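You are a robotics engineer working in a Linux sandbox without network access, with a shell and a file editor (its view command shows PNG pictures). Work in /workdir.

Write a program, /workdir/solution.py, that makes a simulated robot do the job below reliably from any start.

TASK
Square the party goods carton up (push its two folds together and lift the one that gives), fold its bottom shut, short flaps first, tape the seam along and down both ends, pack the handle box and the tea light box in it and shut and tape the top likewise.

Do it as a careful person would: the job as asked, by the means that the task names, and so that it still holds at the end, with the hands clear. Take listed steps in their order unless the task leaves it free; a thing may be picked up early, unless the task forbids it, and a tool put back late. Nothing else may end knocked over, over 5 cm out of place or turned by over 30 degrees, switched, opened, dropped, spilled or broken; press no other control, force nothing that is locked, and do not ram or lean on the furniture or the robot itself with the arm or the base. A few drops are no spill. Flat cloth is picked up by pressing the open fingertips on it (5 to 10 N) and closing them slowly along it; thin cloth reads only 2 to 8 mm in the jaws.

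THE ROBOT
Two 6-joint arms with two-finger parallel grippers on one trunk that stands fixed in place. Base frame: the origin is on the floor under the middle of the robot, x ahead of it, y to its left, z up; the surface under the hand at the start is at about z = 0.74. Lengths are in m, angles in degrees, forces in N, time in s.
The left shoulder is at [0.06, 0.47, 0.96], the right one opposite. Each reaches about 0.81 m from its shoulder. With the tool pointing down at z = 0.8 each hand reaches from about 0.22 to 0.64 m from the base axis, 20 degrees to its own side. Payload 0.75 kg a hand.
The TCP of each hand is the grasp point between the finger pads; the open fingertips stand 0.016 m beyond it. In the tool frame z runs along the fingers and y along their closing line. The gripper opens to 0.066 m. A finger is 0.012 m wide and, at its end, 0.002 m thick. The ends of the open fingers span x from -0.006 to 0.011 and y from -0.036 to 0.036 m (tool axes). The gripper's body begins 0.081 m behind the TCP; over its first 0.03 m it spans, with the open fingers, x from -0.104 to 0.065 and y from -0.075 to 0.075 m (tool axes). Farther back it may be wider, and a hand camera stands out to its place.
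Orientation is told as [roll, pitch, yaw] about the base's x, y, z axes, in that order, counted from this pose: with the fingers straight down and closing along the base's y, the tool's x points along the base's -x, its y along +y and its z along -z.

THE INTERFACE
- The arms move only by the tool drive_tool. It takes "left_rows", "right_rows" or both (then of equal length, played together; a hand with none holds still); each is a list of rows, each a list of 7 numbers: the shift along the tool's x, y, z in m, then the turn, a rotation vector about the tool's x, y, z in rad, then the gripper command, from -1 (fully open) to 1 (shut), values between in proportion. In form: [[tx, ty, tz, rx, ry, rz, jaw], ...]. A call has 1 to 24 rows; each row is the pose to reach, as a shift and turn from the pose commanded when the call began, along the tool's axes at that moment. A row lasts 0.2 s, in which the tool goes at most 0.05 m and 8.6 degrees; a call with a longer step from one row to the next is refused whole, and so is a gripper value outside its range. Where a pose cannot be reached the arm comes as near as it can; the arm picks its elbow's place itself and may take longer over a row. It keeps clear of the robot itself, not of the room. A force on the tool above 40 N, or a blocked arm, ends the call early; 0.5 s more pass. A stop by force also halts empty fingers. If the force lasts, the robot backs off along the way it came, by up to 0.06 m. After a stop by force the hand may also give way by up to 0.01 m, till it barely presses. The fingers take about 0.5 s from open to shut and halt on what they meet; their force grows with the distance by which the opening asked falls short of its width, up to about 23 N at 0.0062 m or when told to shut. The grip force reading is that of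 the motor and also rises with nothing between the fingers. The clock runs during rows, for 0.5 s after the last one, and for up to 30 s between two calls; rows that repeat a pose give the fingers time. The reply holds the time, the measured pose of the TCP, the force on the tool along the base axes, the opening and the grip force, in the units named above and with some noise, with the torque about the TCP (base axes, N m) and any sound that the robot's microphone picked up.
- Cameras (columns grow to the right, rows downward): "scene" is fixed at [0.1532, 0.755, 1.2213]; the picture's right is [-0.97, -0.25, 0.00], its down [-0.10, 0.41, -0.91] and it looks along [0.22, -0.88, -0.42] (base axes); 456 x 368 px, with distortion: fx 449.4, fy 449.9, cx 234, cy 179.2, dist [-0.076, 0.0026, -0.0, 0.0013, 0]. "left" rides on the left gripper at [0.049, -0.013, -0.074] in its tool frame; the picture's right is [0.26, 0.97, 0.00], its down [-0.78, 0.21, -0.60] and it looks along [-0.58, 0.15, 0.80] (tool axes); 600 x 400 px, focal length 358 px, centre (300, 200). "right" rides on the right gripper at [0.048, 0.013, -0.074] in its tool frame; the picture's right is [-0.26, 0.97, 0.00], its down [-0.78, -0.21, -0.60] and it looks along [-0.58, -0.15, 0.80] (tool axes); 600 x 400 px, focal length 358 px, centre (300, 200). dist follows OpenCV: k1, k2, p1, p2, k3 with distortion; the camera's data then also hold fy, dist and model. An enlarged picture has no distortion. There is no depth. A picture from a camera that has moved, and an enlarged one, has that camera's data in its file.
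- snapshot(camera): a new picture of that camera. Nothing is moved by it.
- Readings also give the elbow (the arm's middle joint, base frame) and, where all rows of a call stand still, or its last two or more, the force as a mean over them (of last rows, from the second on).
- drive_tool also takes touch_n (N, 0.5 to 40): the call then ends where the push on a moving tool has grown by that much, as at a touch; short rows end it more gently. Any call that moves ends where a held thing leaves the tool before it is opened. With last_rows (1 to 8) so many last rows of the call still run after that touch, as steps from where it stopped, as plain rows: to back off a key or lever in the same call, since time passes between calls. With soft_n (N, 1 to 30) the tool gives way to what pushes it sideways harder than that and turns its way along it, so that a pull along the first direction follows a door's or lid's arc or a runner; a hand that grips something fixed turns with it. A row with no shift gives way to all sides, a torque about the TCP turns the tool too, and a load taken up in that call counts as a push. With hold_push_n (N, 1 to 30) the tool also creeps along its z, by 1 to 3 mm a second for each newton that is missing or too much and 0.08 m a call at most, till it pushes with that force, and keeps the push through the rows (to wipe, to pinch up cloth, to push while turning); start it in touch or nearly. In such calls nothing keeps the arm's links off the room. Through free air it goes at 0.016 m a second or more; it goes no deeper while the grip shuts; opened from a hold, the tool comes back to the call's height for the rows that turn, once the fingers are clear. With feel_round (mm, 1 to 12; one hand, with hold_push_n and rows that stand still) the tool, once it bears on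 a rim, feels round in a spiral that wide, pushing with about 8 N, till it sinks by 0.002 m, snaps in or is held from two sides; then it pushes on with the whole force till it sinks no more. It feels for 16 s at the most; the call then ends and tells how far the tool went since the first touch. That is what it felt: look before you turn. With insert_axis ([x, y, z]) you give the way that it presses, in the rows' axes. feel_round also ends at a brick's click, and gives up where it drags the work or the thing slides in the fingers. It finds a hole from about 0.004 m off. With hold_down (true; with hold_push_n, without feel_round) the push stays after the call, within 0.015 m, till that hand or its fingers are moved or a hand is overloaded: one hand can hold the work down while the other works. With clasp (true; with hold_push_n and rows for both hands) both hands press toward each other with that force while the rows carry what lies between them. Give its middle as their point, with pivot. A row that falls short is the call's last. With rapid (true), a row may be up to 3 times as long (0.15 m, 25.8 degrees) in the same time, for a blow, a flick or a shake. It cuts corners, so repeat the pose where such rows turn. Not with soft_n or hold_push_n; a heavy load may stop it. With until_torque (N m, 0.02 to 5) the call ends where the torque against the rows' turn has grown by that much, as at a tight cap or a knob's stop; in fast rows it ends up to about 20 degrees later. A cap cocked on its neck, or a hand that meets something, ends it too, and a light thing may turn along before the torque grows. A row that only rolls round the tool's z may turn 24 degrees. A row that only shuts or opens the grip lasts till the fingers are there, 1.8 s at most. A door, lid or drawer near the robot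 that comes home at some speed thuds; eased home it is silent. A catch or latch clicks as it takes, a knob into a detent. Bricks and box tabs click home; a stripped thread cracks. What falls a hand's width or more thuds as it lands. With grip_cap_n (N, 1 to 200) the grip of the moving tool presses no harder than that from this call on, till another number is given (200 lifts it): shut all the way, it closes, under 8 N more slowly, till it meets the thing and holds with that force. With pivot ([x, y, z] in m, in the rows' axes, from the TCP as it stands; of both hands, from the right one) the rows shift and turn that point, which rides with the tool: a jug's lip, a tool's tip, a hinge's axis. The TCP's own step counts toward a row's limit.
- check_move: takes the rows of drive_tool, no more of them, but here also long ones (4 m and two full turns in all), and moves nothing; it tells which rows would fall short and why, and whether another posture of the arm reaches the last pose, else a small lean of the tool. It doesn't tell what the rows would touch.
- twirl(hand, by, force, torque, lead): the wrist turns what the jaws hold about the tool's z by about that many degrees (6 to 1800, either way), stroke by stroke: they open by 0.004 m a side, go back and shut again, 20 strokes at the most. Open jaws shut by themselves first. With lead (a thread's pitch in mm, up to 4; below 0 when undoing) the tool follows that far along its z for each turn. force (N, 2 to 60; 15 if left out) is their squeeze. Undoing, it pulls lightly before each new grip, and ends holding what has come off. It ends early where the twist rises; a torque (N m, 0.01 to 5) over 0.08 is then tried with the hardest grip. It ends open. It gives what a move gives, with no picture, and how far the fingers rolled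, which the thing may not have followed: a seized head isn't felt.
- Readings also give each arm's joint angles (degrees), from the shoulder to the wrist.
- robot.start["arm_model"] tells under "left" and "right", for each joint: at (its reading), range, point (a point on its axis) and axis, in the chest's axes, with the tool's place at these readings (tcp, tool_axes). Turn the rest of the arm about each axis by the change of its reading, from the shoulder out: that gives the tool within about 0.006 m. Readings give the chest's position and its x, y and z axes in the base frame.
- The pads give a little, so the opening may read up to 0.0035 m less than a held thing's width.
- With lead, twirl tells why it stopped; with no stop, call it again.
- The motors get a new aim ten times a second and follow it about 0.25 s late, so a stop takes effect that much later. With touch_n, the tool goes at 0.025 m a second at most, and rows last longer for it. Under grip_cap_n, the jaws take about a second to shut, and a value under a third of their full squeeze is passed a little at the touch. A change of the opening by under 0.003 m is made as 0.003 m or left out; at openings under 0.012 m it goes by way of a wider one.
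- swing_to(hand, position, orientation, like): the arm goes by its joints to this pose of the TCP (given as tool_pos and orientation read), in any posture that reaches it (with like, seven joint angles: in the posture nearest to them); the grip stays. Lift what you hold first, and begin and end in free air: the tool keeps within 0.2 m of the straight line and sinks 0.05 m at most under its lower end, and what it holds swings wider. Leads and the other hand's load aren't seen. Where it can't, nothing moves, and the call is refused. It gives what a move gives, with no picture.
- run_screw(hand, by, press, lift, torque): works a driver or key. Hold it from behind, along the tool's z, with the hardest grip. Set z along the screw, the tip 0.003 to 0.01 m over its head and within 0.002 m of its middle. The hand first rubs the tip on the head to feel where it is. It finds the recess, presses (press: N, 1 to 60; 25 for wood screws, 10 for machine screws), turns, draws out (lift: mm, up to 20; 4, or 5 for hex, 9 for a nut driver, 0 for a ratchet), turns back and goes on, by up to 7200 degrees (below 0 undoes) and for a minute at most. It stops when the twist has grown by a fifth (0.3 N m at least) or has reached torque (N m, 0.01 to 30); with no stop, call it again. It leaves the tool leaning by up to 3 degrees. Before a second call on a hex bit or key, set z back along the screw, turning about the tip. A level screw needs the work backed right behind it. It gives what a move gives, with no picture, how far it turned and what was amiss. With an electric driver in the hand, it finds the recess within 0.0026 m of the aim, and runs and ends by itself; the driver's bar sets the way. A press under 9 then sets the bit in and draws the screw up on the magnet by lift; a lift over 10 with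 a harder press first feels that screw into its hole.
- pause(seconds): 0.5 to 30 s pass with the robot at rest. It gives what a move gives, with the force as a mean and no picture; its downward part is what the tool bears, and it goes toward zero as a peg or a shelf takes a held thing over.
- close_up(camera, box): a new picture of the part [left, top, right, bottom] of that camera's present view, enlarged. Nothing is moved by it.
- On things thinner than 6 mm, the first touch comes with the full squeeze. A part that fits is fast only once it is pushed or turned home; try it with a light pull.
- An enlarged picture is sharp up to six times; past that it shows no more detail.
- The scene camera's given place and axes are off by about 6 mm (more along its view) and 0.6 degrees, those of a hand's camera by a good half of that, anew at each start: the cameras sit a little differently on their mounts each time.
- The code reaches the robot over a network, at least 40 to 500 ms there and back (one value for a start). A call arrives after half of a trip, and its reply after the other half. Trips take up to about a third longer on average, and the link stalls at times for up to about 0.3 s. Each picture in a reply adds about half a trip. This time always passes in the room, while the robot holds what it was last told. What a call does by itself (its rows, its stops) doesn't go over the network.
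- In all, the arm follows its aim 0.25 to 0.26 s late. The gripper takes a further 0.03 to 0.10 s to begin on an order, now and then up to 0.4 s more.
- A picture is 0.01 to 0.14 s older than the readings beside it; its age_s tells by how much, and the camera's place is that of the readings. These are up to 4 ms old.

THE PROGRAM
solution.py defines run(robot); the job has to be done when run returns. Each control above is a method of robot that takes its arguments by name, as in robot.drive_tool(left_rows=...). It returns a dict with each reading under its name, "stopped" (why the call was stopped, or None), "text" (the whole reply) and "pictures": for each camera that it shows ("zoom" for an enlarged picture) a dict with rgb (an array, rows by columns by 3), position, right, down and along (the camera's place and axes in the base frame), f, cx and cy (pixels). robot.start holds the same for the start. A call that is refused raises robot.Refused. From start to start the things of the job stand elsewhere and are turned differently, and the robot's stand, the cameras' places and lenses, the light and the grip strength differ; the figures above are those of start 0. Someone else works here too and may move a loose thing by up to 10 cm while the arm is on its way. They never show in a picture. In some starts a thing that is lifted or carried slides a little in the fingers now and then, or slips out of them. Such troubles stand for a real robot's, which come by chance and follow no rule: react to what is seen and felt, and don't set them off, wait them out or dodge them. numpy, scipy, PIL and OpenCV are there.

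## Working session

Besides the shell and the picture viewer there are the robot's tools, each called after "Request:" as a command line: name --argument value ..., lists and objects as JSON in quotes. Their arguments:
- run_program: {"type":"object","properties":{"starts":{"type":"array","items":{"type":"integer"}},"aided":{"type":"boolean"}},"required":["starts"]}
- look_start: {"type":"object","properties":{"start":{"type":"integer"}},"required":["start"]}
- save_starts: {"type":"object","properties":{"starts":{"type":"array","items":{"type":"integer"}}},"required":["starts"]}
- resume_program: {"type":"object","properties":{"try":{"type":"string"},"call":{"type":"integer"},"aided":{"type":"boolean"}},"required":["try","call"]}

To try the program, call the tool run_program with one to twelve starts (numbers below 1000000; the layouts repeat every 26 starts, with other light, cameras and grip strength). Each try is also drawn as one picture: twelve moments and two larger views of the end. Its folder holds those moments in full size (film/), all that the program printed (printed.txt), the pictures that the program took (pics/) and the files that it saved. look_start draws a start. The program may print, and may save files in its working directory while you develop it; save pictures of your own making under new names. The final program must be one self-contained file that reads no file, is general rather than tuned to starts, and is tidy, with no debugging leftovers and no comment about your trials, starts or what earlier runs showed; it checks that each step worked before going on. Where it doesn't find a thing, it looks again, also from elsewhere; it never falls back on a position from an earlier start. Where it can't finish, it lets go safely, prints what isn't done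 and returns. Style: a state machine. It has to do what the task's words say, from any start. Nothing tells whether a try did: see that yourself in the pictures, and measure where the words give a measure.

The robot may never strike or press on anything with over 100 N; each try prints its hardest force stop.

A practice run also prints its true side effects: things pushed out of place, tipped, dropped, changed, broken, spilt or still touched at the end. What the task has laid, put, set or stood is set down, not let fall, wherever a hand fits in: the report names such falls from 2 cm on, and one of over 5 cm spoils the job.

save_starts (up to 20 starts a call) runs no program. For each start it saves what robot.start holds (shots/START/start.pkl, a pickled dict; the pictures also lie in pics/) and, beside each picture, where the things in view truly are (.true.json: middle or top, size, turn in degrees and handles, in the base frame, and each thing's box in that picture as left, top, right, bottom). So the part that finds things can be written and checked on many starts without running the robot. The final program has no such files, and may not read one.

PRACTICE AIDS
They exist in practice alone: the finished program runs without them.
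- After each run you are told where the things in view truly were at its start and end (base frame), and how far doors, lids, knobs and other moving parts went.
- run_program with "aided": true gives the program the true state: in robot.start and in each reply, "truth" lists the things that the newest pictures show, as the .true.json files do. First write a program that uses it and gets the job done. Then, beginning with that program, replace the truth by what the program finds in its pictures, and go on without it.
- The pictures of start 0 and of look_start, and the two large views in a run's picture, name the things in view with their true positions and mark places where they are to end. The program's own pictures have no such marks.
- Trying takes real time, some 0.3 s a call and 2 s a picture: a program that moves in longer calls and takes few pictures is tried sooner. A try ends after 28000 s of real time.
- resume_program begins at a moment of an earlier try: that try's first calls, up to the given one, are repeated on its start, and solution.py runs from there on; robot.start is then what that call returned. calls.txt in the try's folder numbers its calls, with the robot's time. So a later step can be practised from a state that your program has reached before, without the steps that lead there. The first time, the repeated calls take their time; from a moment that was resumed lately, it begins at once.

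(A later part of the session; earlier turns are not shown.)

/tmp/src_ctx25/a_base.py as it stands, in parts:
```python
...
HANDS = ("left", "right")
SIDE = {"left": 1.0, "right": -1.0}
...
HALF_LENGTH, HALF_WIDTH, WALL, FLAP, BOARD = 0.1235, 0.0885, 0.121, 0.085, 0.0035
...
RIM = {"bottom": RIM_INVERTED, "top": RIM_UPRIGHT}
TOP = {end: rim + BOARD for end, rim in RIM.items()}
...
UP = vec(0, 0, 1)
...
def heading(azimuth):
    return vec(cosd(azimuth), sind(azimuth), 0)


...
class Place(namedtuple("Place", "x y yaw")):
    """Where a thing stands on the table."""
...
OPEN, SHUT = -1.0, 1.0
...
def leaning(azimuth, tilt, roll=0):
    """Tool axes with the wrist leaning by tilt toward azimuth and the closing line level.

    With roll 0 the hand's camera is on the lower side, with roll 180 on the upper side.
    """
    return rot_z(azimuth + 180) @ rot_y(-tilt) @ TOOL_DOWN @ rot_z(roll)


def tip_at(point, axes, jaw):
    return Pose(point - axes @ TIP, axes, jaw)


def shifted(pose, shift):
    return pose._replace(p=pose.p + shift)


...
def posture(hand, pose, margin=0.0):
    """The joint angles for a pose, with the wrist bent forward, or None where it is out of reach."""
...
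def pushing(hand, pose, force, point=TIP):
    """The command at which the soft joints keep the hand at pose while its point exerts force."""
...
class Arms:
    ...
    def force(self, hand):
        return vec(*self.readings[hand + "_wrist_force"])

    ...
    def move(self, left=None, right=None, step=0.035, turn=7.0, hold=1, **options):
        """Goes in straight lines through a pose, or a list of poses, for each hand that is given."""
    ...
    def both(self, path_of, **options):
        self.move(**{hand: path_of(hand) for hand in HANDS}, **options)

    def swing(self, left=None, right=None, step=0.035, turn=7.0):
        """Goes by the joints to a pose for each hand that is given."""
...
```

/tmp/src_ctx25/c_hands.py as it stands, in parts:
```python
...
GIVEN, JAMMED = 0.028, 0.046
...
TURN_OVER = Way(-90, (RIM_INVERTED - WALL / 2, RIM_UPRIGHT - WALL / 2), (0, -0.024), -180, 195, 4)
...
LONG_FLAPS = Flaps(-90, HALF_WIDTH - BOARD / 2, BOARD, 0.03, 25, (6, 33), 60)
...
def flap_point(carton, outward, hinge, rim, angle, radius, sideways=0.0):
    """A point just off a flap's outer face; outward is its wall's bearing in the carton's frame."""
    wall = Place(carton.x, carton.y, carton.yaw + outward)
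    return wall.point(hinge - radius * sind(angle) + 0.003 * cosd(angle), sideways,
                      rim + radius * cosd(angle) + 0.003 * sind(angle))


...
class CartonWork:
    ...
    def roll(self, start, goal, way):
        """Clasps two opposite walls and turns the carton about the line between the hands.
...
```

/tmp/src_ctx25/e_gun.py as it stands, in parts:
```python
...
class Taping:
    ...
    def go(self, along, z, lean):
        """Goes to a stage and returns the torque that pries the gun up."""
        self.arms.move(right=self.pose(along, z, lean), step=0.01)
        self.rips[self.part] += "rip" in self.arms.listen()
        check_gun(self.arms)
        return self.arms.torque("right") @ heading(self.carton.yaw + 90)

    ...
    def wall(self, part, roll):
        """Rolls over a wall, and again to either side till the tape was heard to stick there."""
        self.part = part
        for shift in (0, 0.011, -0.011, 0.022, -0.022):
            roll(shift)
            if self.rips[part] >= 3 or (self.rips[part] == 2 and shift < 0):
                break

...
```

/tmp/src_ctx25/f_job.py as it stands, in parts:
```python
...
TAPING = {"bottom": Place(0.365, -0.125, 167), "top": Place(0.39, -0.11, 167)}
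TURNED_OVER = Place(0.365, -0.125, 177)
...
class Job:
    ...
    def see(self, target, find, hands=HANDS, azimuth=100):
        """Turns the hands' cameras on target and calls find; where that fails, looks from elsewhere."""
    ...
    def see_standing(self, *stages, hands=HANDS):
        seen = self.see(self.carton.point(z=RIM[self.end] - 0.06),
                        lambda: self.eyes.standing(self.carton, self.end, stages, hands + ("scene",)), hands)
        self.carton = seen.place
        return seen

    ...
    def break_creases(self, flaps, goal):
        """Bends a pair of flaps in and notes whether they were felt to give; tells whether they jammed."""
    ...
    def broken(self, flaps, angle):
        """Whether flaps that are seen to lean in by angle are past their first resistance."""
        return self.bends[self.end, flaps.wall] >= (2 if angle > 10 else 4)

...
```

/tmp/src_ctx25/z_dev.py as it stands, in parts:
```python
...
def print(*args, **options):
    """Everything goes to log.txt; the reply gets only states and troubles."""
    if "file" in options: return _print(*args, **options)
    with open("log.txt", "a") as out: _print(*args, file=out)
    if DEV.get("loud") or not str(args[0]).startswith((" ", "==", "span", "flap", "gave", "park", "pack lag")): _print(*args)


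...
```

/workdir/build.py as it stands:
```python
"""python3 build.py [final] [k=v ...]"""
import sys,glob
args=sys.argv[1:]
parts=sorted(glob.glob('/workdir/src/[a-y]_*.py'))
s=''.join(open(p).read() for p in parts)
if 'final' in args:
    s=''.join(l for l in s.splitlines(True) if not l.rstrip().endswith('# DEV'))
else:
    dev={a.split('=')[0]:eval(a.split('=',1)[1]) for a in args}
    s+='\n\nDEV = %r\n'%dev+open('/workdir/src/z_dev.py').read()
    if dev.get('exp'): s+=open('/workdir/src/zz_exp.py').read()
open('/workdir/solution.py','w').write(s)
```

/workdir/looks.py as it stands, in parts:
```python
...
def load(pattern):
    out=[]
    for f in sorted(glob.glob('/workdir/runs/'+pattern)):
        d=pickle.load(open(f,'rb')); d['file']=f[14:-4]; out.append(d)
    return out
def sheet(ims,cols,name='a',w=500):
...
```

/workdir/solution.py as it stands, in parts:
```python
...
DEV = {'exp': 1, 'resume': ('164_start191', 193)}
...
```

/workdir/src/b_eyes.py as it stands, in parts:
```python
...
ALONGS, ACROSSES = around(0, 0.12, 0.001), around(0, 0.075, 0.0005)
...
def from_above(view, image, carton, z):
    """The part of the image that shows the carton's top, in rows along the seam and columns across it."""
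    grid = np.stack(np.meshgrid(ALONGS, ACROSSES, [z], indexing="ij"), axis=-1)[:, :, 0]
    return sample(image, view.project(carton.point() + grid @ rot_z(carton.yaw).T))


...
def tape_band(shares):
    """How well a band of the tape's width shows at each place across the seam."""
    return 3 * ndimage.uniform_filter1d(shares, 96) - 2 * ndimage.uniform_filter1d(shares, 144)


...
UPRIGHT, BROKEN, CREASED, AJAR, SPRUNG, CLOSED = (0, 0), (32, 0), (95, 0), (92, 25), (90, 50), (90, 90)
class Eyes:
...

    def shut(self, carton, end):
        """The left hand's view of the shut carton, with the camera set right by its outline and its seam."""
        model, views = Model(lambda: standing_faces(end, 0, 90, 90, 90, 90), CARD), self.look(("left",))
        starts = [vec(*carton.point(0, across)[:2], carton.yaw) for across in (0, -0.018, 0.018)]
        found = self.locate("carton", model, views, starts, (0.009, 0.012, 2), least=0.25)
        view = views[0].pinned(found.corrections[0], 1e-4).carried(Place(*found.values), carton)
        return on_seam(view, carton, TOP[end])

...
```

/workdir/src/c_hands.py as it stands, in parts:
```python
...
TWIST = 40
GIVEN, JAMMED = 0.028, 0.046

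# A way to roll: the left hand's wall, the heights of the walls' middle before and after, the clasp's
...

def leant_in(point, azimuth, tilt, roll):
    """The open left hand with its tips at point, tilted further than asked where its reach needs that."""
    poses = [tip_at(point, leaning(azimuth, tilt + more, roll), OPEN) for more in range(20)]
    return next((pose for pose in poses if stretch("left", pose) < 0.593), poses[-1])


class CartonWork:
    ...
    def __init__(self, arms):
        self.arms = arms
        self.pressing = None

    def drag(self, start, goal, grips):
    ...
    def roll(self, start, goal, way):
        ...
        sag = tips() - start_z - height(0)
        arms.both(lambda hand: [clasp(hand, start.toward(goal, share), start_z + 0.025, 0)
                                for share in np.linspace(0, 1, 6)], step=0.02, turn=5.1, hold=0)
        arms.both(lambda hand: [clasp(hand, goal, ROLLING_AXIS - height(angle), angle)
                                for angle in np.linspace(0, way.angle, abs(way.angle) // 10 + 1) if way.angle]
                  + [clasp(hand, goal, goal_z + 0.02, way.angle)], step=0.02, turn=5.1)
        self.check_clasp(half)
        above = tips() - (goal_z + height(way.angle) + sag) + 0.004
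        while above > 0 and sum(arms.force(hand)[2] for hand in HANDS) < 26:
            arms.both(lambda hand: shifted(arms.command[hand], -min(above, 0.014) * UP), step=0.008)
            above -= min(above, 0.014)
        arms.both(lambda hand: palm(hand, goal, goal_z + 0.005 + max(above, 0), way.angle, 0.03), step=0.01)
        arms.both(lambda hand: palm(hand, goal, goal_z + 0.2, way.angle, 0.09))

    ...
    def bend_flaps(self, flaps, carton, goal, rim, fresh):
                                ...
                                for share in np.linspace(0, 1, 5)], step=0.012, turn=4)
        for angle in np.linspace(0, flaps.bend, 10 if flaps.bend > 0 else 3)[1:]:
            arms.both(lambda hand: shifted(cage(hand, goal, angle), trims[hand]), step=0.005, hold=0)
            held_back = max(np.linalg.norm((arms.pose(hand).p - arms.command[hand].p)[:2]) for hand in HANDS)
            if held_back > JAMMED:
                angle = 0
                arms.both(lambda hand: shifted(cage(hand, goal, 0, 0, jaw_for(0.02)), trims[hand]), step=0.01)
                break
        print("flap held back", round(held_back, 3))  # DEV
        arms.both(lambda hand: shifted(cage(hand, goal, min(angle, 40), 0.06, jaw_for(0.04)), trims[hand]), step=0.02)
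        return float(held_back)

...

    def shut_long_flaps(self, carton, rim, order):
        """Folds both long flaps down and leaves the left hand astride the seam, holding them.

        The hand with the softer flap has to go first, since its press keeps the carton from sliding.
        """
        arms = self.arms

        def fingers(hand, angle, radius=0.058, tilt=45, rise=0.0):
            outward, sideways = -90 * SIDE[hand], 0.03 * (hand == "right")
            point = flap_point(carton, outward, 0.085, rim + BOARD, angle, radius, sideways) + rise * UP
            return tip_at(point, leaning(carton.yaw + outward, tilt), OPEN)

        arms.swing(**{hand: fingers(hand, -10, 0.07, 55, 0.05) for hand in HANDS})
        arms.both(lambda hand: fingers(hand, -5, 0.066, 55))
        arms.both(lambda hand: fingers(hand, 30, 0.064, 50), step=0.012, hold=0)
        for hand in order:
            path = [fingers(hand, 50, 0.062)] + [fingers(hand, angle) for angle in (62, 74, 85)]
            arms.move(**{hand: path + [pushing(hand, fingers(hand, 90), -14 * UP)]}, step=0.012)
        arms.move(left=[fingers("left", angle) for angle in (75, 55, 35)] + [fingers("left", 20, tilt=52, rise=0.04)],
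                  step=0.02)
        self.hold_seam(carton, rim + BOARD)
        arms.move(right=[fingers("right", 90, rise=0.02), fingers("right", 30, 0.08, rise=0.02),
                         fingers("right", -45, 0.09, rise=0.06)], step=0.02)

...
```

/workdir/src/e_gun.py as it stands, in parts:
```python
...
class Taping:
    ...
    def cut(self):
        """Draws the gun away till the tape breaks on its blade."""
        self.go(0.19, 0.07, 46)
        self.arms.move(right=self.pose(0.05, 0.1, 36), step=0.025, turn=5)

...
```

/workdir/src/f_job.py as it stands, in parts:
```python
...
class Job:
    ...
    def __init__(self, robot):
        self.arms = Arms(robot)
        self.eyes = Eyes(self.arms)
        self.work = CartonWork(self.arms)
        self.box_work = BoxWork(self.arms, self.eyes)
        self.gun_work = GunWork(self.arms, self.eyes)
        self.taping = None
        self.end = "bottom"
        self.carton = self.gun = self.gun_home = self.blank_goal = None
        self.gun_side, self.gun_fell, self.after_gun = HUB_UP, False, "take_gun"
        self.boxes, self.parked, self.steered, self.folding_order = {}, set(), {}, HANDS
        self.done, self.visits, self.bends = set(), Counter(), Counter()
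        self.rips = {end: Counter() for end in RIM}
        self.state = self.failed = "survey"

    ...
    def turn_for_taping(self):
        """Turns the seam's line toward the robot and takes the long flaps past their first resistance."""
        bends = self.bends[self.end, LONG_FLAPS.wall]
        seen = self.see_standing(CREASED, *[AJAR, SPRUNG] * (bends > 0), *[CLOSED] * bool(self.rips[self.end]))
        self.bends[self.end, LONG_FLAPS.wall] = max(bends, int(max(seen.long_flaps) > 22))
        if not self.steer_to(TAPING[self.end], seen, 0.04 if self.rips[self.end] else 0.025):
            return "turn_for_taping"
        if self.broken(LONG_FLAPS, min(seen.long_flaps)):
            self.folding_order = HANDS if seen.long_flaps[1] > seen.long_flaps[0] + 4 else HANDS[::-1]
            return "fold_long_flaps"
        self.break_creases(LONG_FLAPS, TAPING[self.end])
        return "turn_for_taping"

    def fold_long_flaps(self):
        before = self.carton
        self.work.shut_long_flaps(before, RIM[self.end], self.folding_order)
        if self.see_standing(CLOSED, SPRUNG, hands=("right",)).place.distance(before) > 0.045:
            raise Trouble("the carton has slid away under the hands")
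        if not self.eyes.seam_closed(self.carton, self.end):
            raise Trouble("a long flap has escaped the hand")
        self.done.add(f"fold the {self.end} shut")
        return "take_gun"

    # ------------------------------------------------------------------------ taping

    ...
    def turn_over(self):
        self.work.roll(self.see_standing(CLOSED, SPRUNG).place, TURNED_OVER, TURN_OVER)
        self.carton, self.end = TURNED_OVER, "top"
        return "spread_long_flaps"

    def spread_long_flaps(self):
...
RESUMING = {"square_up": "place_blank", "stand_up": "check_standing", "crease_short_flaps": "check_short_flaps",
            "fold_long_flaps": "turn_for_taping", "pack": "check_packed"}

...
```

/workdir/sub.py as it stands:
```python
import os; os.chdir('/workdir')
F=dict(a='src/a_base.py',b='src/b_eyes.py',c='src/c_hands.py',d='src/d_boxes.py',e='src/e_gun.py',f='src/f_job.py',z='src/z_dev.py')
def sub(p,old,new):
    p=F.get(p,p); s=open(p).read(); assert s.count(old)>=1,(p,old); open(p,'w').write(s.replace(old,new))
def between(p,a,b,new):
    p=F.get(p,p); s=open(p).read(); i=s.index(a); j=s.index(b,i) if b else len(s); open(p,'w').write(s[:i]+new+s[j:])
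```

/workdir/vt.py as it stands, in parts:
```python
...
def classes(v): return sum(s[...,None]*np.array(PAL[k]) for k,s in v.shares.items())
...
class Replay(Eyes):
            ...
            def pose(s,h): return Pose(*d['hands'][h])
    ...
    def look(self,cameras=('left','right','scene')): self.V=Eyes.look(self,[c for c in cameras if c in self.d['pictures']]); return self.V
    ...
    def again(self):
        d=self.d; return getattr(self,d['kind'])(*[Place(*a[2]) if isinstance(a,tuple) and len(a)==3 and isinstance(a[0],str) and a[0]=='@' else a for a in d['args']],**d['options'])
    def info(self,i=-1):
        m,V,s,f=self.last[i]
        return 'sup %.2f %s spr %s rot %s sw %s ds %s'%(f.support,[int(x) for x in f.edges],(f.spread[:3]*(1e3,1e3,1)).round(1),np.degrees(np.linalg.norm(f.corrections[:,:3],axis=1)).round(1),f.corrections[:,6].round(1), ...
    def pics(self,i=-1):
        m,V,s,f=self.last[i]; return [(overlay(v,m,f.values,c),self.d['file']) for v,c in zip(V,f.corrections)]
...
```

```bash
cd /workdir && python3 - <<'EOF'
from sub import *
sub('b', '''    def shut(self, carton, end):
''', '''    def tape_on_top(self, prior):
        """Whether a band of tape runs over the carton, which has much the same outline either way up."""
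        middle = np.ix_(np.abs(ALONGS) < 0.09, np.abs(ACROSSES) < 0.055)
        bands = [tape_band(from_above(view, view.shares["tape"] + view.shares["orange"], prior, TOP["bottom"]))
                 for view in self.look(HANDS)]
        print("      bands", [np.median(band[middle].max(axis=1)).round(2) for band in bands])  # DEV
        return np.mean([np.median(band[middle].max(axis=1)) for band in bands]) > 0.8

    def shut(self, carton, end):
''')
sub('e', '''        self.go(0.19, 0.07, 46)
''', '''        reachable = (along for along in (0.19, 0.175) if posture("right", self.pose(along, 0.07, 46)) is not None)
        self.go(next(reachable, 0.16), 0.07, 46)
''')
sub('c', '''        while above > 0 and sum(arms.force(hand)[2] for hand in HANDS) < 26:
            arms.both(lambda hand: shifted(arms.command[hand], -min(above, 0.014) * UP), step=0.008)
            above -= min(above, 0.014)
''', '''        with contextlib.suppress(Trouble):  # A stop by force, too, means that the carton is down.
            while above > 0 and sum(arms.force(hand)[2] for hand in HANDS) < 26:
                arms.both(lambda hand: shifted(arms.command[hand], -min(above, 0.01) * UP), step=0.008)
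                above -= min(above, 0.01)
''')
sub('f', '''        self.work.roll(self.see_standing(CLOSED, SPRUNG).place, TURNED_OVER, TURN_OVER)
        self.carton, self.end = TURNED_OVER, "top"
        return "spread_long_flaps"
''', '''        start = self.see_standing(CLOSED, SPRUNG).place
        self.work.roll(start, TURNED_OVER, TURN_OVER)
        self.carton = TURNED_OVER
        return "check_turned"

    def check_turned(self):
        if self.see(self.carton.point(z=RIM["bottom"] - 0.06), lambda: self.eyes.tape_on_top(self.carton)):
            return "turn_over"
        self.end = "top"
        return "spread_long_flaps"
''')
sub('f', '''        start = self.see_standing(CLOSED, SPRUNG).place
        self.work.roll(start, TURNED_OVER, TURN_OVER)
''', '''        self.work.roll(self.see_standing(CLOSED, SPRUNG).place, TURNED_OVER, TURN_OVER)
''')
sub('f', '''"fold_long_flaps": "turn_for_taping", "pack": "check_packed"}''', '''"force_long_flap": "turn_for_taping", "fold_long_flaps": "turn_for_taping", "turn_over": "check_turned",
            "pack": "check_packed"}''')

# the braced push
sub('c', '''def leant_in(point''', '''def on_long_flap(hand, carton, rim, angle, radius=0.058, tilt=45, rise=0.0):
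    """The open hand with its tips on the long flap of its side."""
    outward, sideways = -90 * SIDE[hand], 0.03 * (hand == "right")
    point = flap_point(carton, outward, 0.085, rim + BOARD, angle, radius, sideways) + rise * UP
    return tip_at(point, leaning(carton.yaw + outward, tilt), OPEN)


def leant_in(point''')
sub('c', '''        def fingers(hand, angle, radius=0.058, tilt=45, rise=0.0):
            outward, sideways = -90 * SIDE[hand], 0.03 * (hand == "right")
            point = flap_point(carton, outward, 0.085, rim + BOARD, angle, radius, sideways) + rise * UP
            return tip_at(point, leaning(carton.yaw + outward, tilt), OPEN)

''', '''        def fingers(hand, *place, **options):
            return on_long_flap(hand, carton, rim, *place, **options)

''')
sub('c', '''    def shut_long_flaps(self''', '''    def force_long_flap(self, hand, carton, rim):
        """Pushes one long flap past its first resistance, while the other hand backs the opposite wall."""
        arms, other = self.arms, HANDS[hand == "left"]

        def fingers(*place, **options):
            return on_long_flap(hand, carton, rim, *place, **options)

        def backing(outside, rise):
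            outward = carton.yaw - 90 * SIDE[other]
            return shifted(on_long_flap(other, carton, rim, 0, 0, 55, rise), outside * heading(outward))

        arms.swing(**{hand: fingers(-10, 0.07, 55, 0.05), other: backing(0.03, 0.1)})
        arms.move(**{hand: fingers(-5, 0.068, 55), other: backing(0.02, -0.025)})
        arms.move(**{hand: fingers(20, 0.068, 52), other: backing(-0.006, -0.025)}, step=0.012, hold=0)
        arms.move(**{hand: [fingers(40, 0.07, 50), fingers(55, 0.07), fingers(66, 0.068), fingers(78, 0.062)]},
                  step=0.008, hold=2)
        arms.move(**{hand: [fingers(55), fingers(35), fingers(10, tilt=55, rise=0.05)],
                     other: [backing(0.02, -0.025), backing(0.03, 0.03), backing(0.03, 0.1)]}, step=0.02)

    def shut_long_flaps(self''')
sub('c', "pushing(hand, fingers(hand, 90), -14 * UP)", "pushing(hand, fingers(hand, 90), -16 * UP)")
sub('c', '''        print("flap held back", round(held_back, 3))  # DEV
''', '''        self.resisted = [hand for hand in HANDS if arms.force(hand)[2] > RESISTING]
        print("flap held back", round(held_back, 3), self.resisted)  # DEV
''')
sub('c', "GIVEN, JAMMED = 0.028, 0.046\n", "GIVEN, JAMMED, RESISTING = 0.028, 0.046, 9\n")
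sub('c', "        self.pressing = None\n", "        self.pressing, self.resisted = None, []\n")
sub('f', '''        if self.broken(LONG_FLAPS, min(seen.long_flaps)):
''', '''        if self.stiff:
            return "force_long_flap"
        if self.broken(LONG_FLAPS, min(seen.long_flaps)):
''')
sub('f', '''        self.break_creases(LONG_FLAPS, TAPING[self.end])
        return "turn_for_taping"

    def fold_long_flaps(self):
        before = self.carton
''', '''        self.break_creases(LONG_FLAPS, TAPING[self.end])
        self.stiff = list(self.work.resisted)
        return "turn_for_taping"

    def force_long_flap(self):
        self.work.force_long_flap(self.stiff.pop(), self.carton, RIM[self.end])
        self.bends[self.end, LONG_FLAPS.wall] += 2
        return "turn_for_taping"

    def fold_long_flaps(self):
        """Should this fail, either flap may still be too stiff."""
        before, self.stiff = self.carton, list(HANDS)
''')
sub('f', '''        self.done.add(f"fold the {self.end} shut")
        return "take_gun"
''', '''        self.done.add(f"fold the {self.end} shut")
        self.stiff = []
        return "take_gun"
''')
sub('f', "self.boxes, self.parked, self.steered, self.folding_order = {}, set(), {}, HANDS\n", "self.boxes, self.parked, self.steered = {}, set(), {}\n        self.folding_order, self.stiff = HANDS, []\n")
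EOF
cat > r1.py <<'EOF'
from vt import *
import re,glob,io,contextlib
rows=[]
for run in sorted(glob.glob('runs/16[24]_start*'))+sorted(glob.glob('runs/151_start*')):
    state=None
    for l in open(run+'/log.txt'):
        if l.startswith('=='): state=l.split()[2:4]
        m=re.match(r'\s+\[(\d+)\] standing \((\S+) (\S+) (\S+)\)',l)
        if m and (state[1] in('turn_over','spread_long_flaps') or (state[1]=='turn_back' and float(m.group(4))>150 and '151_' in run)):
            d=load(run[5:]+'/look_%03d_standing.pkl'%int(m.group(1)))[0]
            R=Replay(d)
            with contextlib.redirect_stdout(io.StringIO()) as o: r=R.tape_on_top(Place(0.365,-0.125,177))
            rows.append((state[1]=='turn_over',run[5:],'%.2f'%np.mean([float(x) for x in re.findall(r'\((\S+?)\)',o.getvalue())])))
for k in (True,False): print(k,' '.join(r[2] for r in rows if r[0]==k))
EOF
python3 r1.py; rm r1.py; python3 build.py exp=1 "resume=('164_start191',193)"
```

```text
True 1.49 1.53 1.52 1.44 1.45 1.51 1.49 1.50 1.55 0.21 1.50 1.52 1.49 0.79 1.46 1.42 1.51 1.18 1.50 1.53 1.52 1.55 1.55 1.48
False 0.15 0.16 0.14 0.14 0.13 0.15 0.14 0.13 0.14 0.14 0.09 0.10 0.24 0.12 0.13 0.10 1.52 0.11 0.08 0.08 0.10 0.11 0.15 0.08 0.08 0.10 0.10 0.44 0.12 0.10 0.12
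```

Request:
resume_program --try "164_start191" --call 193 --aided true

```text
start 191: the program ran to its end; ended at 415 s after 77 calls; force stops 0; side effects: parcel back bottom is still touched; parcel front bottom is still touched; picture: runs/166_start191/film.png
truly, at the start (base frame, m): handle box middle [0.262, 0.004, 0.759], turned 120.0 degrees; party goods carton inside top [0.218, -0.248, 0.828], turned -80.0 degrees; tea light box middle [0.486, 0.065, 0.758], turned -109.0 degrees; small bucket middle [0.41, 0.544, 0.794], turned -102.0 degrees; small bucket middle [0.425, 0.712, 0.794], turned -76.0 degrees; cord end middle [0.237, 0.473, 0.746], turned 180.0 degrees; party goods carton back wall middle [0.3, -0.406, 0.752], turned to 178.0 degrees (shut 90.0, open 0.0); party goods carton back top flap middle [0.402, -0.389, 0.752], turned to 0.0 degrees (shut 90.0, open 0.0); party goods carton back bottom flap middle [0.198, -0.423, 0.752], turned to 0.0 degrees (shut 90.0, open 0.0); small bucket middle [0.415, 0.88, 0.794], turned -86.0 degrees; party goods carton left wall middle [0.266, -0.204, 0.749], turned to 2.0 degrees (shut 90.0, open 0.0); party goods carton front top flap middle [0.374, -0.221, 0.742], turned to 0.0 degrees (shut 90.0, open 0.0); party goods carton left top flap middle [0.364, -0.187, 0.749], turned to 0.0 degrees (shut 90.0, open 0.0); party goods carton left bottom flap middle [0.167, -0.22, 0.749], turned to 0.0 degrees (shut 90.0, open 0.0); blue tape gun middle [0.404, -0.639, 0.769], turned 3.0 degrees
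truly, at the end (base frame, m): party goods carton middle [0.345, -0.223, 0.886], turned -13.0 degrees; handle box middle [0.364, 0.217, 0.759], turned -178.0 degrees; party goods carton inside top [0.365, -0.139, 0.94], turned -13.0 degrees; tea light box middle [0.556, 0.216, 0.758], turned 2.0 degrees; party goods carton left bottom flap middle [0.29, -0.123, 0.941], turned to 91.6 degrees (shut 90.0, open 0.0); party goods carton left wall middle [0.248, -0.112, 0.886], turned to 88.3 degrees (shut 90.0, open 0.0); party goods carton back bottom flap middle [0.379, -0.097, 0.946], turned to 90.3 degrees (shut 90.0, open 0.0); party goods carton front bottom flap middle [0.355, -0.181, 0.946], turned to 90.3 degrees (shut 90.0, open 0.0); party goods carton back wall middle [0.389, -0.055, 0.886], turned to 91.7 degrees (shut 90.0, open 0.0); party goods carton right bottom flap middle [0.444, -0.156, 0.942], turned to 91.5 degrees (shut 90.0, open 0.0); party goods carton left top flap middle [0.248, -0.112, 0.786], turned to 0.2 degrees (shut 90.0, open 0.0); party goods carton back top flap middle [0.39, -0.051, 0.783], turned to -5.3 degrees (shut 90.0, open 0.0); party goods carton right wall middle [0.486, -0.166, 0.886], turned to 88.3 degrees (shut 90.0, open 0.0); party goods carton front top flap middle [0.347, -0.217, 0.782], turned to 8.6 degrees (shut 90.0, open 0.0); party goods carton right top flap middle [0.486, -0.166, 0.786], turned to 0.0 degrees (shut 90.0, open 0.0)
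truly, parts that move: party goods carton back wall turns from 90 (shut) to 0 (open) degrees: 178 at the start, 88.7 to 178 on the way, 91.7 at the end; party goods carton back top flap turns from 90 (shut) to 0 (open) degrees: 0 at the start, -5.3 to 10 on the way, -5.3 at the end; party goods carton back bottom flap turns from 90 (shut) to 0 (open) degrees: 0 at the start, -5.9 to 90.3 on the way, 90.3 at the end; party goods carton left wall turns from 90 (shut) to 0 (open) degrees: 2 at the start, 2 to 91.3 on the way, 88.3 at the end; party goods carton front top flap turns from 90 (shut) to 0 (open) degrees: 0 at the start, -10 to 8.6 on the way, 8.6 at the end; party goods carton left top flap turns from 90 (shut) to 0 (open) degrees: 0 at the start, 0 to 0.2 on the way, 0.2 at the end; party goods carton left bottom flap turns from 90 (shut) to 0 (open) degrees: 0 at the start, 0 to 91.9 on the way, 91.6 at the end; party goods carton front bottom flap turns from 90 (shut) to 0 (open) degrees: 0.4 at the start, -4.6 to 90.4 on the way, 90.3 at the end
```

```bash
cd /workdir && grep "force_long\|shut_long\|hold_seam" runs/166_start191/trace.txt | sed -e "s/force_long_flap/F/; s/shut_long_flaps/S/; s/[']//g" | cut -c1-200; grep -h "standing\|held" runs/166_start191/log.txt | cut -c1-170;  grep "bend_fl" runs/166_start191/trace.txt | tail -4 | cut -c1-200
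```

```text
[230] F:1332 l (400 -8 1045) d(0 2 -4) F(-2 2 2) w66 r (367 -229 1069) d(-2 -1 1) F(-0 -1 4) w66   
[231] F:1333 l (400 -17 921) d(3 2 -3) F(1 0 4) w66 r (372 -222 1020) d(1 -1 3) F(2 -1 3) w66   [(back , 26.5), (back , 1.3), (front, 16.1)][0.391, -0.04, 0.886]
[233] F:1334 l (392 -39 917) d(2 5 -7) F(-7 7 1) w66 r (377 -196 1014) d(-2 -3 -0) F(-5 -4 0) w66   [(back , 26.5), (back , 1.1), (front, 18.3)][0.389, -0.041, 0.886]
[235] F:1335 r (392 -154 976) d(3 2 10) F(1 0 7) w66   [(back , 26.5), (back , 0.8), (front, 67.6)][0.39, -0.041, 0.886]
[237] F:1337 l (400 -10 1026) d(0 -0 -23) F(1 -2 -4) w66 r (377 -206 1054) d(1 -0 -4) F(5 2 -1) w66   [(back , 26.4), (back , 0.3), (front, 33.4)][0.39, -0.042, 0.886]
[243] S:1350 l (394 -27 1063) d(-1 3 -5) F(-4 3 -0) w66 r (376 -234 1070) d(-1 -2 2) F(-1 -2 4) w66   
[244] S:1351 l (396 -33 1012) d(2 4 -3) F(-0 -0 3) w66 r (378 -226 1018) d(0 0 3) F(1 -2 3) w66   [(back , 26.4), (back , 0.3), (front, 33.4)][0.39, -0.042, 0.886]
[246] S:1352 l (386 -71 999) d(1 3 -8) F(-8 8 -2) w66 r (383 -190 1005) d(-4 -1 -1) F(-7 -3 -2) w66   [(back , 26.5), (back , 0.3), (front, 33.4)][0.39, -0.044, 0.886]
[248] S:1355 r (394 -160 950) d(5 5 17) F(3 1 14) w66   [(back , 26.5), (back , 0.1), (front, 90.3)][0.39, -0.047, 0.886]
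[250] S:1355 l (381 -101 948) d(5 -5 31) F(-4 6 18) w66   [(back , 90.3), (back , 2.7), (front, 90.3)][0.391, -0.043, 0.886]
[252] S:1356 l (391 -63 1021) d(4 -1 -24) F(9 -10 -0) w66   [(back , 48.0), (back , 3.3), (front, 90.3)][0.391, -0.042, 0.886]
[254] hold_seam:1369 l (308 -62 1025) d(0 -2 -25) F(2 -3 -4) w66   [(back , 48.0), (back , 3.3), (front, 90.3)][0.391, -0.042, 0.886]
[256] hold_seam:1370 l (305 -70 1001) d(0 0 -8) F(2 -4 2) w66   [(back , 48.0), (back , 3.3), (front, 90.3)][0.391, -0.042, 0.886]
[258] hold_seam:1372 l (296 -106 956) d(-0 3 -2) F(-3 13 5) w66   [(back , 85.4), (back , -2.1), (front, 90.3)][0.39, -0.05, 0.886]
[264] S:1359 r (367 -281 1068) d(3 0 -3) F(7 2 2) w66   [(back , 90.3), (back , -5.3), (front, 90.3)][0.389, -0.055, 0.886]
   [198] standing (339 -131 161.8)err(-3 -1 -0.2) skew -3 short [79. 96.] long [ 3. -1.] | lbf=92 lw=88 rbf=92 sup 0.85 0.86
flap held back 0.023 ['right']
   [229] standing (368 -123 164.2)err(2 -0 -0.8) skew -3 short [87. 80.] long [17. 30.] | bbf=26 fbf=16 lbf=92 lw=88 rbf=92 sup 0.79 0.84 0.81 0.77
   [242] standing (371 -128 166.1)err(4 -2 -0.9) skew -3 short [86. 82.] long [33. 33.] | bbf=26 fbf=33 lbf=92 lw=88 rbf=92 sup 0.74 0.84 0.84 0.74
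   [269] standing (364 -141 165.8)err(-3 -2 -1.2) skew -0 short [84. 77.] long [93. 92.] | bbf=90 btf=-5 fbf=90 ftf=9 lbf=92 lw=88 rbf=92 sup 0.84 0.77 0.84
[219] bend_flaps:1271 l (364 -74 1001) d(21 15 -1) F(0 6 13) w28 r (338 -158 1001) d(7 -8 8) F(-5 -9 16) w34   [('back ', 25.6), ('back ', 1.3), ('front', 32.9)][0.399, -0.048, 0.886]
[221] bend_flaps:1271 l (363 -80 994) d(20 13 -4) F(1 5 11) w36 r (338 -151 1003) d(7 -6 13) F(-4 -8 20) w35   [('back ', 40.4), ('back ', 5.5), ('front', 33.4)][0.401, -0.042, 0.886]
[223] bend_flaps:1271 l (362 -84 989) d(20 12 -3) F(1 7 3) w28 r (339 -145 1004) d(6 -2 20) F(-6 -7 22) w36   [('back ', 55.0), ('back ', 10.0), ('front', 32.5)][0.404, -0.034, 0.885]
[225] bend_flaps:1279 l (347 -85 1038) d(2 -1 -27) F(1 -2 -4) w40 r (328 -155 1046) d(-1 0 -11) F(0 1 -5) w40   
```

```bash
cd /workdir && sed -i 's/for band in bands\]) > 0.8/for band in bands]) > 0.62/' src/b_eyes.py && for s in 184 195; do grep -B14 "^tape_far_end: the roller is not" runs/164_start$s/log.txt | cut -c1-130 | grep -v seam; done; grep -B5 -A8 "^stand_up: the carton is not" runs/164_start18[24]/log.txt | cut -d/ -f3- | cut -c9-150 | grep -v "left \[\|right \[\|!!"
```

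```text
== [685] top tape_far_end t=1228
   [688] roller (385 -122 164.0) at (-174 -19 883) hand (68 23 227) sup 0.62 0.54 0.62 0.61
   [690] roller UNSEEN sup 0.68 0.52 0.62 0.41
   [692] roller UNSEEN sup 0.59 0.53 0.56 0.38
   [694] roller (385 -122 164.0) at (-162 30 910) hand (66 30 210) sup 0.62 0.49 0.61 0.68
   [696] roller UNSEEN sup 0.61 0.55 0.62 0.24
   [698] roller UNSEEN sup 0.70 0.52 0.65 0.20
== [242] bottom tape_far_end t=481
   [245] roller UNSEEN sup 0.54 0.37 0.33 0.42
   [247] roller (377 -135 160.9) at (-179 -15 977) hand (72 18 223) sup 0.67 0.74 0.45 0.90
   [249] roller (377 -135 160.9) at (-162 -19 975) hand (55 17 228) sup 0.63 0.43 0.36 0.71
   [251] roller (377 -135 160.9) at (-154 15 978) hand (70 23 218) sup 0.59 0.61 0.44 0.77
   [253] roller (377 -135 160.9) at (-168 -16 969) hand (56 19 226) sup 0.55 0.41 0.48 0.70
   [255] roller (377 -135 160.9) at (-156 13 975) hand (70 23 218) sup 0.63 0.74 0.46 0.75
gave 0.018717020620884928
== [116] bottom stand_up t=169
   [120] lying (389 -139 92.1) open 62  sup 0.42 0.86 0.85 0.85
span -0.0333
stand_up: the carton is not between the hands
== [124] bottom recover t=185
== [131] bottom check_standing t=197
   [135] stands False sup 0.21 0.15 0.71 0.93 0.93 0.92
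== [135] bottom stand_up t=199
   [139] lying (365 -112 86.1) open 57  sup 0.45 0.85 0.91 0.88
span 0.0087

gave 0.022250740395973856
== [117] bottom stand_up t=195
   [121] lying (372 92 87.3) open 51  sup 0.63 0.79 0.79 0.72
span -0.0319
stand_up: the carton is not between the hands
== [125] bottom recover t=213
== [132] bottom check_standing t=226
   [136] stands False sup 0.17 0.15 0.78 0.77 0.77 0.79
== [136] bottom stand_up t=228
   [140] lying (369 93 81.5) open 59  sup 0.31 0.66 0.74 0.74
span -0.0203
span -0.0475
stand_up: the carton is not between the hands
== [147] bottom recover t=256
== [154] bottom check_standing t=270
   [158] stands False sup 0.35 0.06 0.76 0.96 0.96 0.96
== [158] bottom stand_up t=272
   [162] lying (376 -11 89.4) open 61  sup 0.48 0.91 0.91 0.86
span 0.0207
```

```bash
cd /workdir && cat > r1.py <<'EOF'
from vt import *
import io, contextlib
ims=[]
for d in load('164_start184/look_6[89]*_roller.pkl')[:4]+load('164_start195/look_245_roller.pkl'):
    R=Replay(d)
    with contextlib.redirect_stdout(io.StringIO()) as o: r=R.again()
    print(d['file'], R.info(-1), R.last[-1][3].values[3:])
    m,V,s,f=R.last[-1]
    if len(ims)<3: ims.append((d['pictures']['left']['rgb'],d['file']))
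    if len(ims)==3 and d['call']==692:
        ims+= [(classes(V[0]),'classes')]
    ims+=[] 
    if d['call'] in (690,692,245): globals().setdefault('ov',[]).append(R.pics()[0])
sheet([ims[1],ims[2],ims[3]]+ov,3,w=400)
EOF
python3 r1.py; rm r1.py
```

```text
164_start184/look_688_roller sup 0.61 [95] spr [3.7 3.3 0. ] rot [0.] sw [-0.1] ds [ 4. 10.  0.] [19.176  0.012 -2.221]
164_start184/look_690_roller sup 0.41 [44] spr [3.8 3.7 0. ] rot [0.] sw [-0.] ds [2. 6. 0.] [15.661  0.001 -0.244]
164_start184/look_692_roller sup 0.38 [32] spr [3.8 3.7 0. ] rot [0.] sw [0.1] ds [1. 5. 0.] [18.111  0.024  1.292]
164_start184/look_694_roller sup 0.68 [69] spr [3.7 3.3 0. ] rot [0.] sw [-0.] ds [4. 8. 0.] [19.737 -0.003 -0.476]
164_start195/look_245_roller sup 0.42 [71] spr [3.6 3.3 0. ] rot [0.] sw [0.1] ds [1. 6. 0.] [13.991  0.004 -1.027]
```

View /workdir/view/a.png

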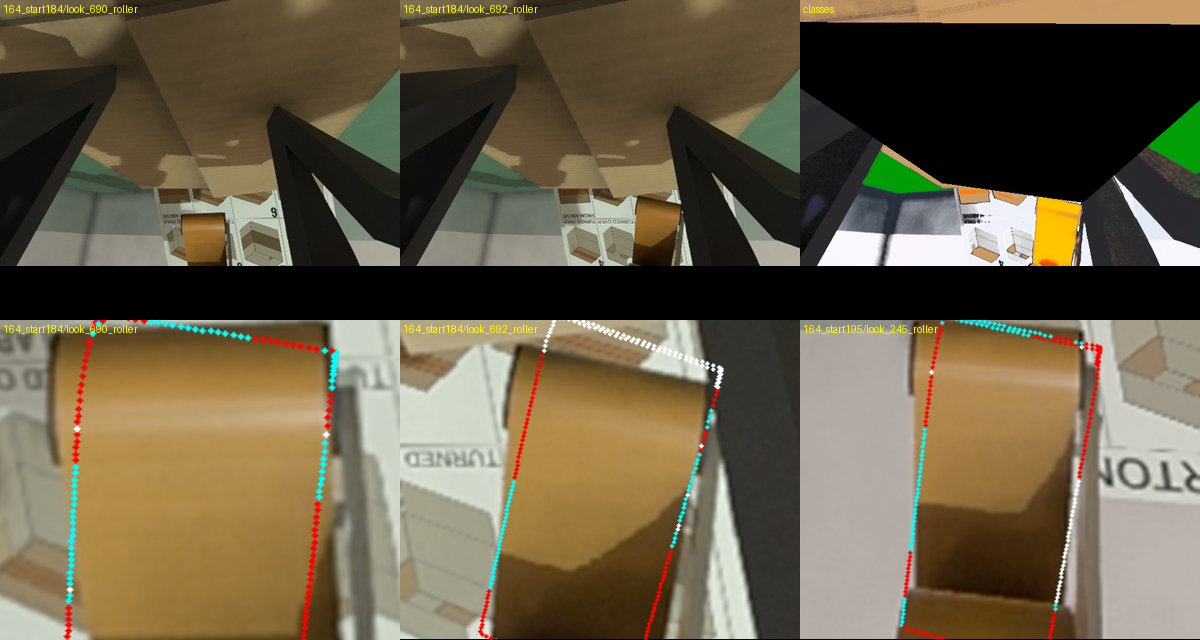

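```bash
cd /workdir && wc -l src/*.py && grep -n "def line_up" -A75 src/e_gun.py
```

```text
   380 src/a_base.py
   601 src/b_eyes.py
   427 src/c_hands.py
   201 src/d_boxes.py
   417 src/e_gun.py
   465 src/f_job.py
   181 src/z_dev.py
    12 src/zz_exp.py
  2684 total
254:    def line_up(self):
255-        """Brings the roller over the far end of the seam and measures where it is in the hand."""
256-        arms, hover = self.arms, vec(-0.165, 0, 0.032)
257-        arms.move(right=self.pose(-0.15, 0.06, 25), step=0.025, turn=5)
258-        for swing in (0, 12, -12, 0, 24, -24):
259-            arms.move(right=self.pose(hover[0], hover[2], 15), step=0.015, hold=2)
260-            check_gun(arms)
261-            hand, lag, before = arms.pose("right"), hover + self.trim - self.read(), self.roller
262-            try:
263-                seen = self.eyes.roller(self.carton, self.end, self.roller)
264-            except Unseen:
265-                self.roller, self.trim = rot_y(swing) @ ROLLER_IN_HAND, 0.01 * UP
266-                continue
267-            self.roller, self.trim = (seen - hand.p) @ hand.R, lag * (0.5, 1, 0.5)
268-            change = hand.R @ (self.roller - before) @ rot_z(self.carton.yaw)
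269-            if np.linalg.norm(change / (0.025, 0.012, 0.018)) < 1:
270-                self.roller = 0.7 * self.roller + 0.3 * before
271-                return
272-        raise Trouble("the roller is not found over the seam")
273-
274-    def watch(self, find):
275-        """Learns from the left hand's picture how far the roller has drifted from the readings."""
276-        try:
277-            seen = find(self.carton, self.end, self.where()[0])
278-        except Unseen:
279-            self.misses += 1
280-            if self.misses > 2:
281-                raise
282-            return
283-        self.drift, self.misses = self.drift + np.clip(seen - self.where(), (-0.012, -0.03), (0.012, 0.03)), 0
284-        if abs(self.drift[1]) > 0.05:
285-            raise Trouble("the gun has slipped in the hand")
286-
287-    def wall(self, part, roll):
288-        """Rolls over a wall, and again to either side till the tape was heard to stick there."""
289-        self.part = part
290-        for shift in (0, 0.011, -0.011, 0.022, -0.022):
291-            roll(shift)
292-            if self.rips[part] >= 3 or (self.rips[part] == 2 and shift < 0):
293-                break
294-
295-    def up_far_wall(self, shift):
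296-        """Rolls up the wall and on till the roller is felt to pass its edge, which tells the top's height.
297-
298-        Down the wall the gun has to hang plumb, or its plate is in the way. The wrist has play, so the
299-        roller only presses once the hand aims well into the carton, and then the arm gives sideways.
300-        """
301-        wall = -HALF_LENGTH - ROLLER_RADIUS
302-
303-        def on_wall(carton, end, along):
304-            return vec(along, self.eyes.roller_ahead(carton, end, wall)[1])
305-
306-        self.go(wall - 0.03, 0.025, 11)
307-        self.go(wall - 0.02, -0.054, 3)
308-        self.watch(self.eyes.roller_ahead)
309-        free, self.along = self.trim[1] + shift - self.where()[1], wall + 0.034
310-        self.trim[1] = free - 0.013
311-        for z, lean in ((-0.054, -5), (-0.038, -3), (-0.022, 0), (-0.009, 3)):
312-            for _ in range(4):
313-                torque = self.go(self.along, z, lean)
314-                self.watch(on_wall)
315-                off = self.where()[1] - shift
316-                self.trim[1] -= np.clip(0.8 * off, -0.012, 0.012)
317-                self.along = min(self.along + np.clip(0.012 * (0.95 - torque), -0.008, 0.008), wall + 0.08)
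318-                if torque > 0.55 and abs(off) < 0.008:
319-                    break
320-        self.wall_at = self.read()[0]
321-        for z in np.arange(0.001, 0.052, 0.007):
322-            if self.go(self.along, z, 6 + 200 * z) < 0.1 and self.along - self.read()[0] < 0.012:
323-                self.trim[1], self.edge_at = free - shift, self.read()[2]
324-                return
325-        raise Trouble("the roller does not pass the far wall's edge")
326-
327-    def over_far_edge(self):
328-        """Tapes the first of the seam, as far as the left hand leaves room."""
329-        self.part, self.depth = "top", 0.004
```

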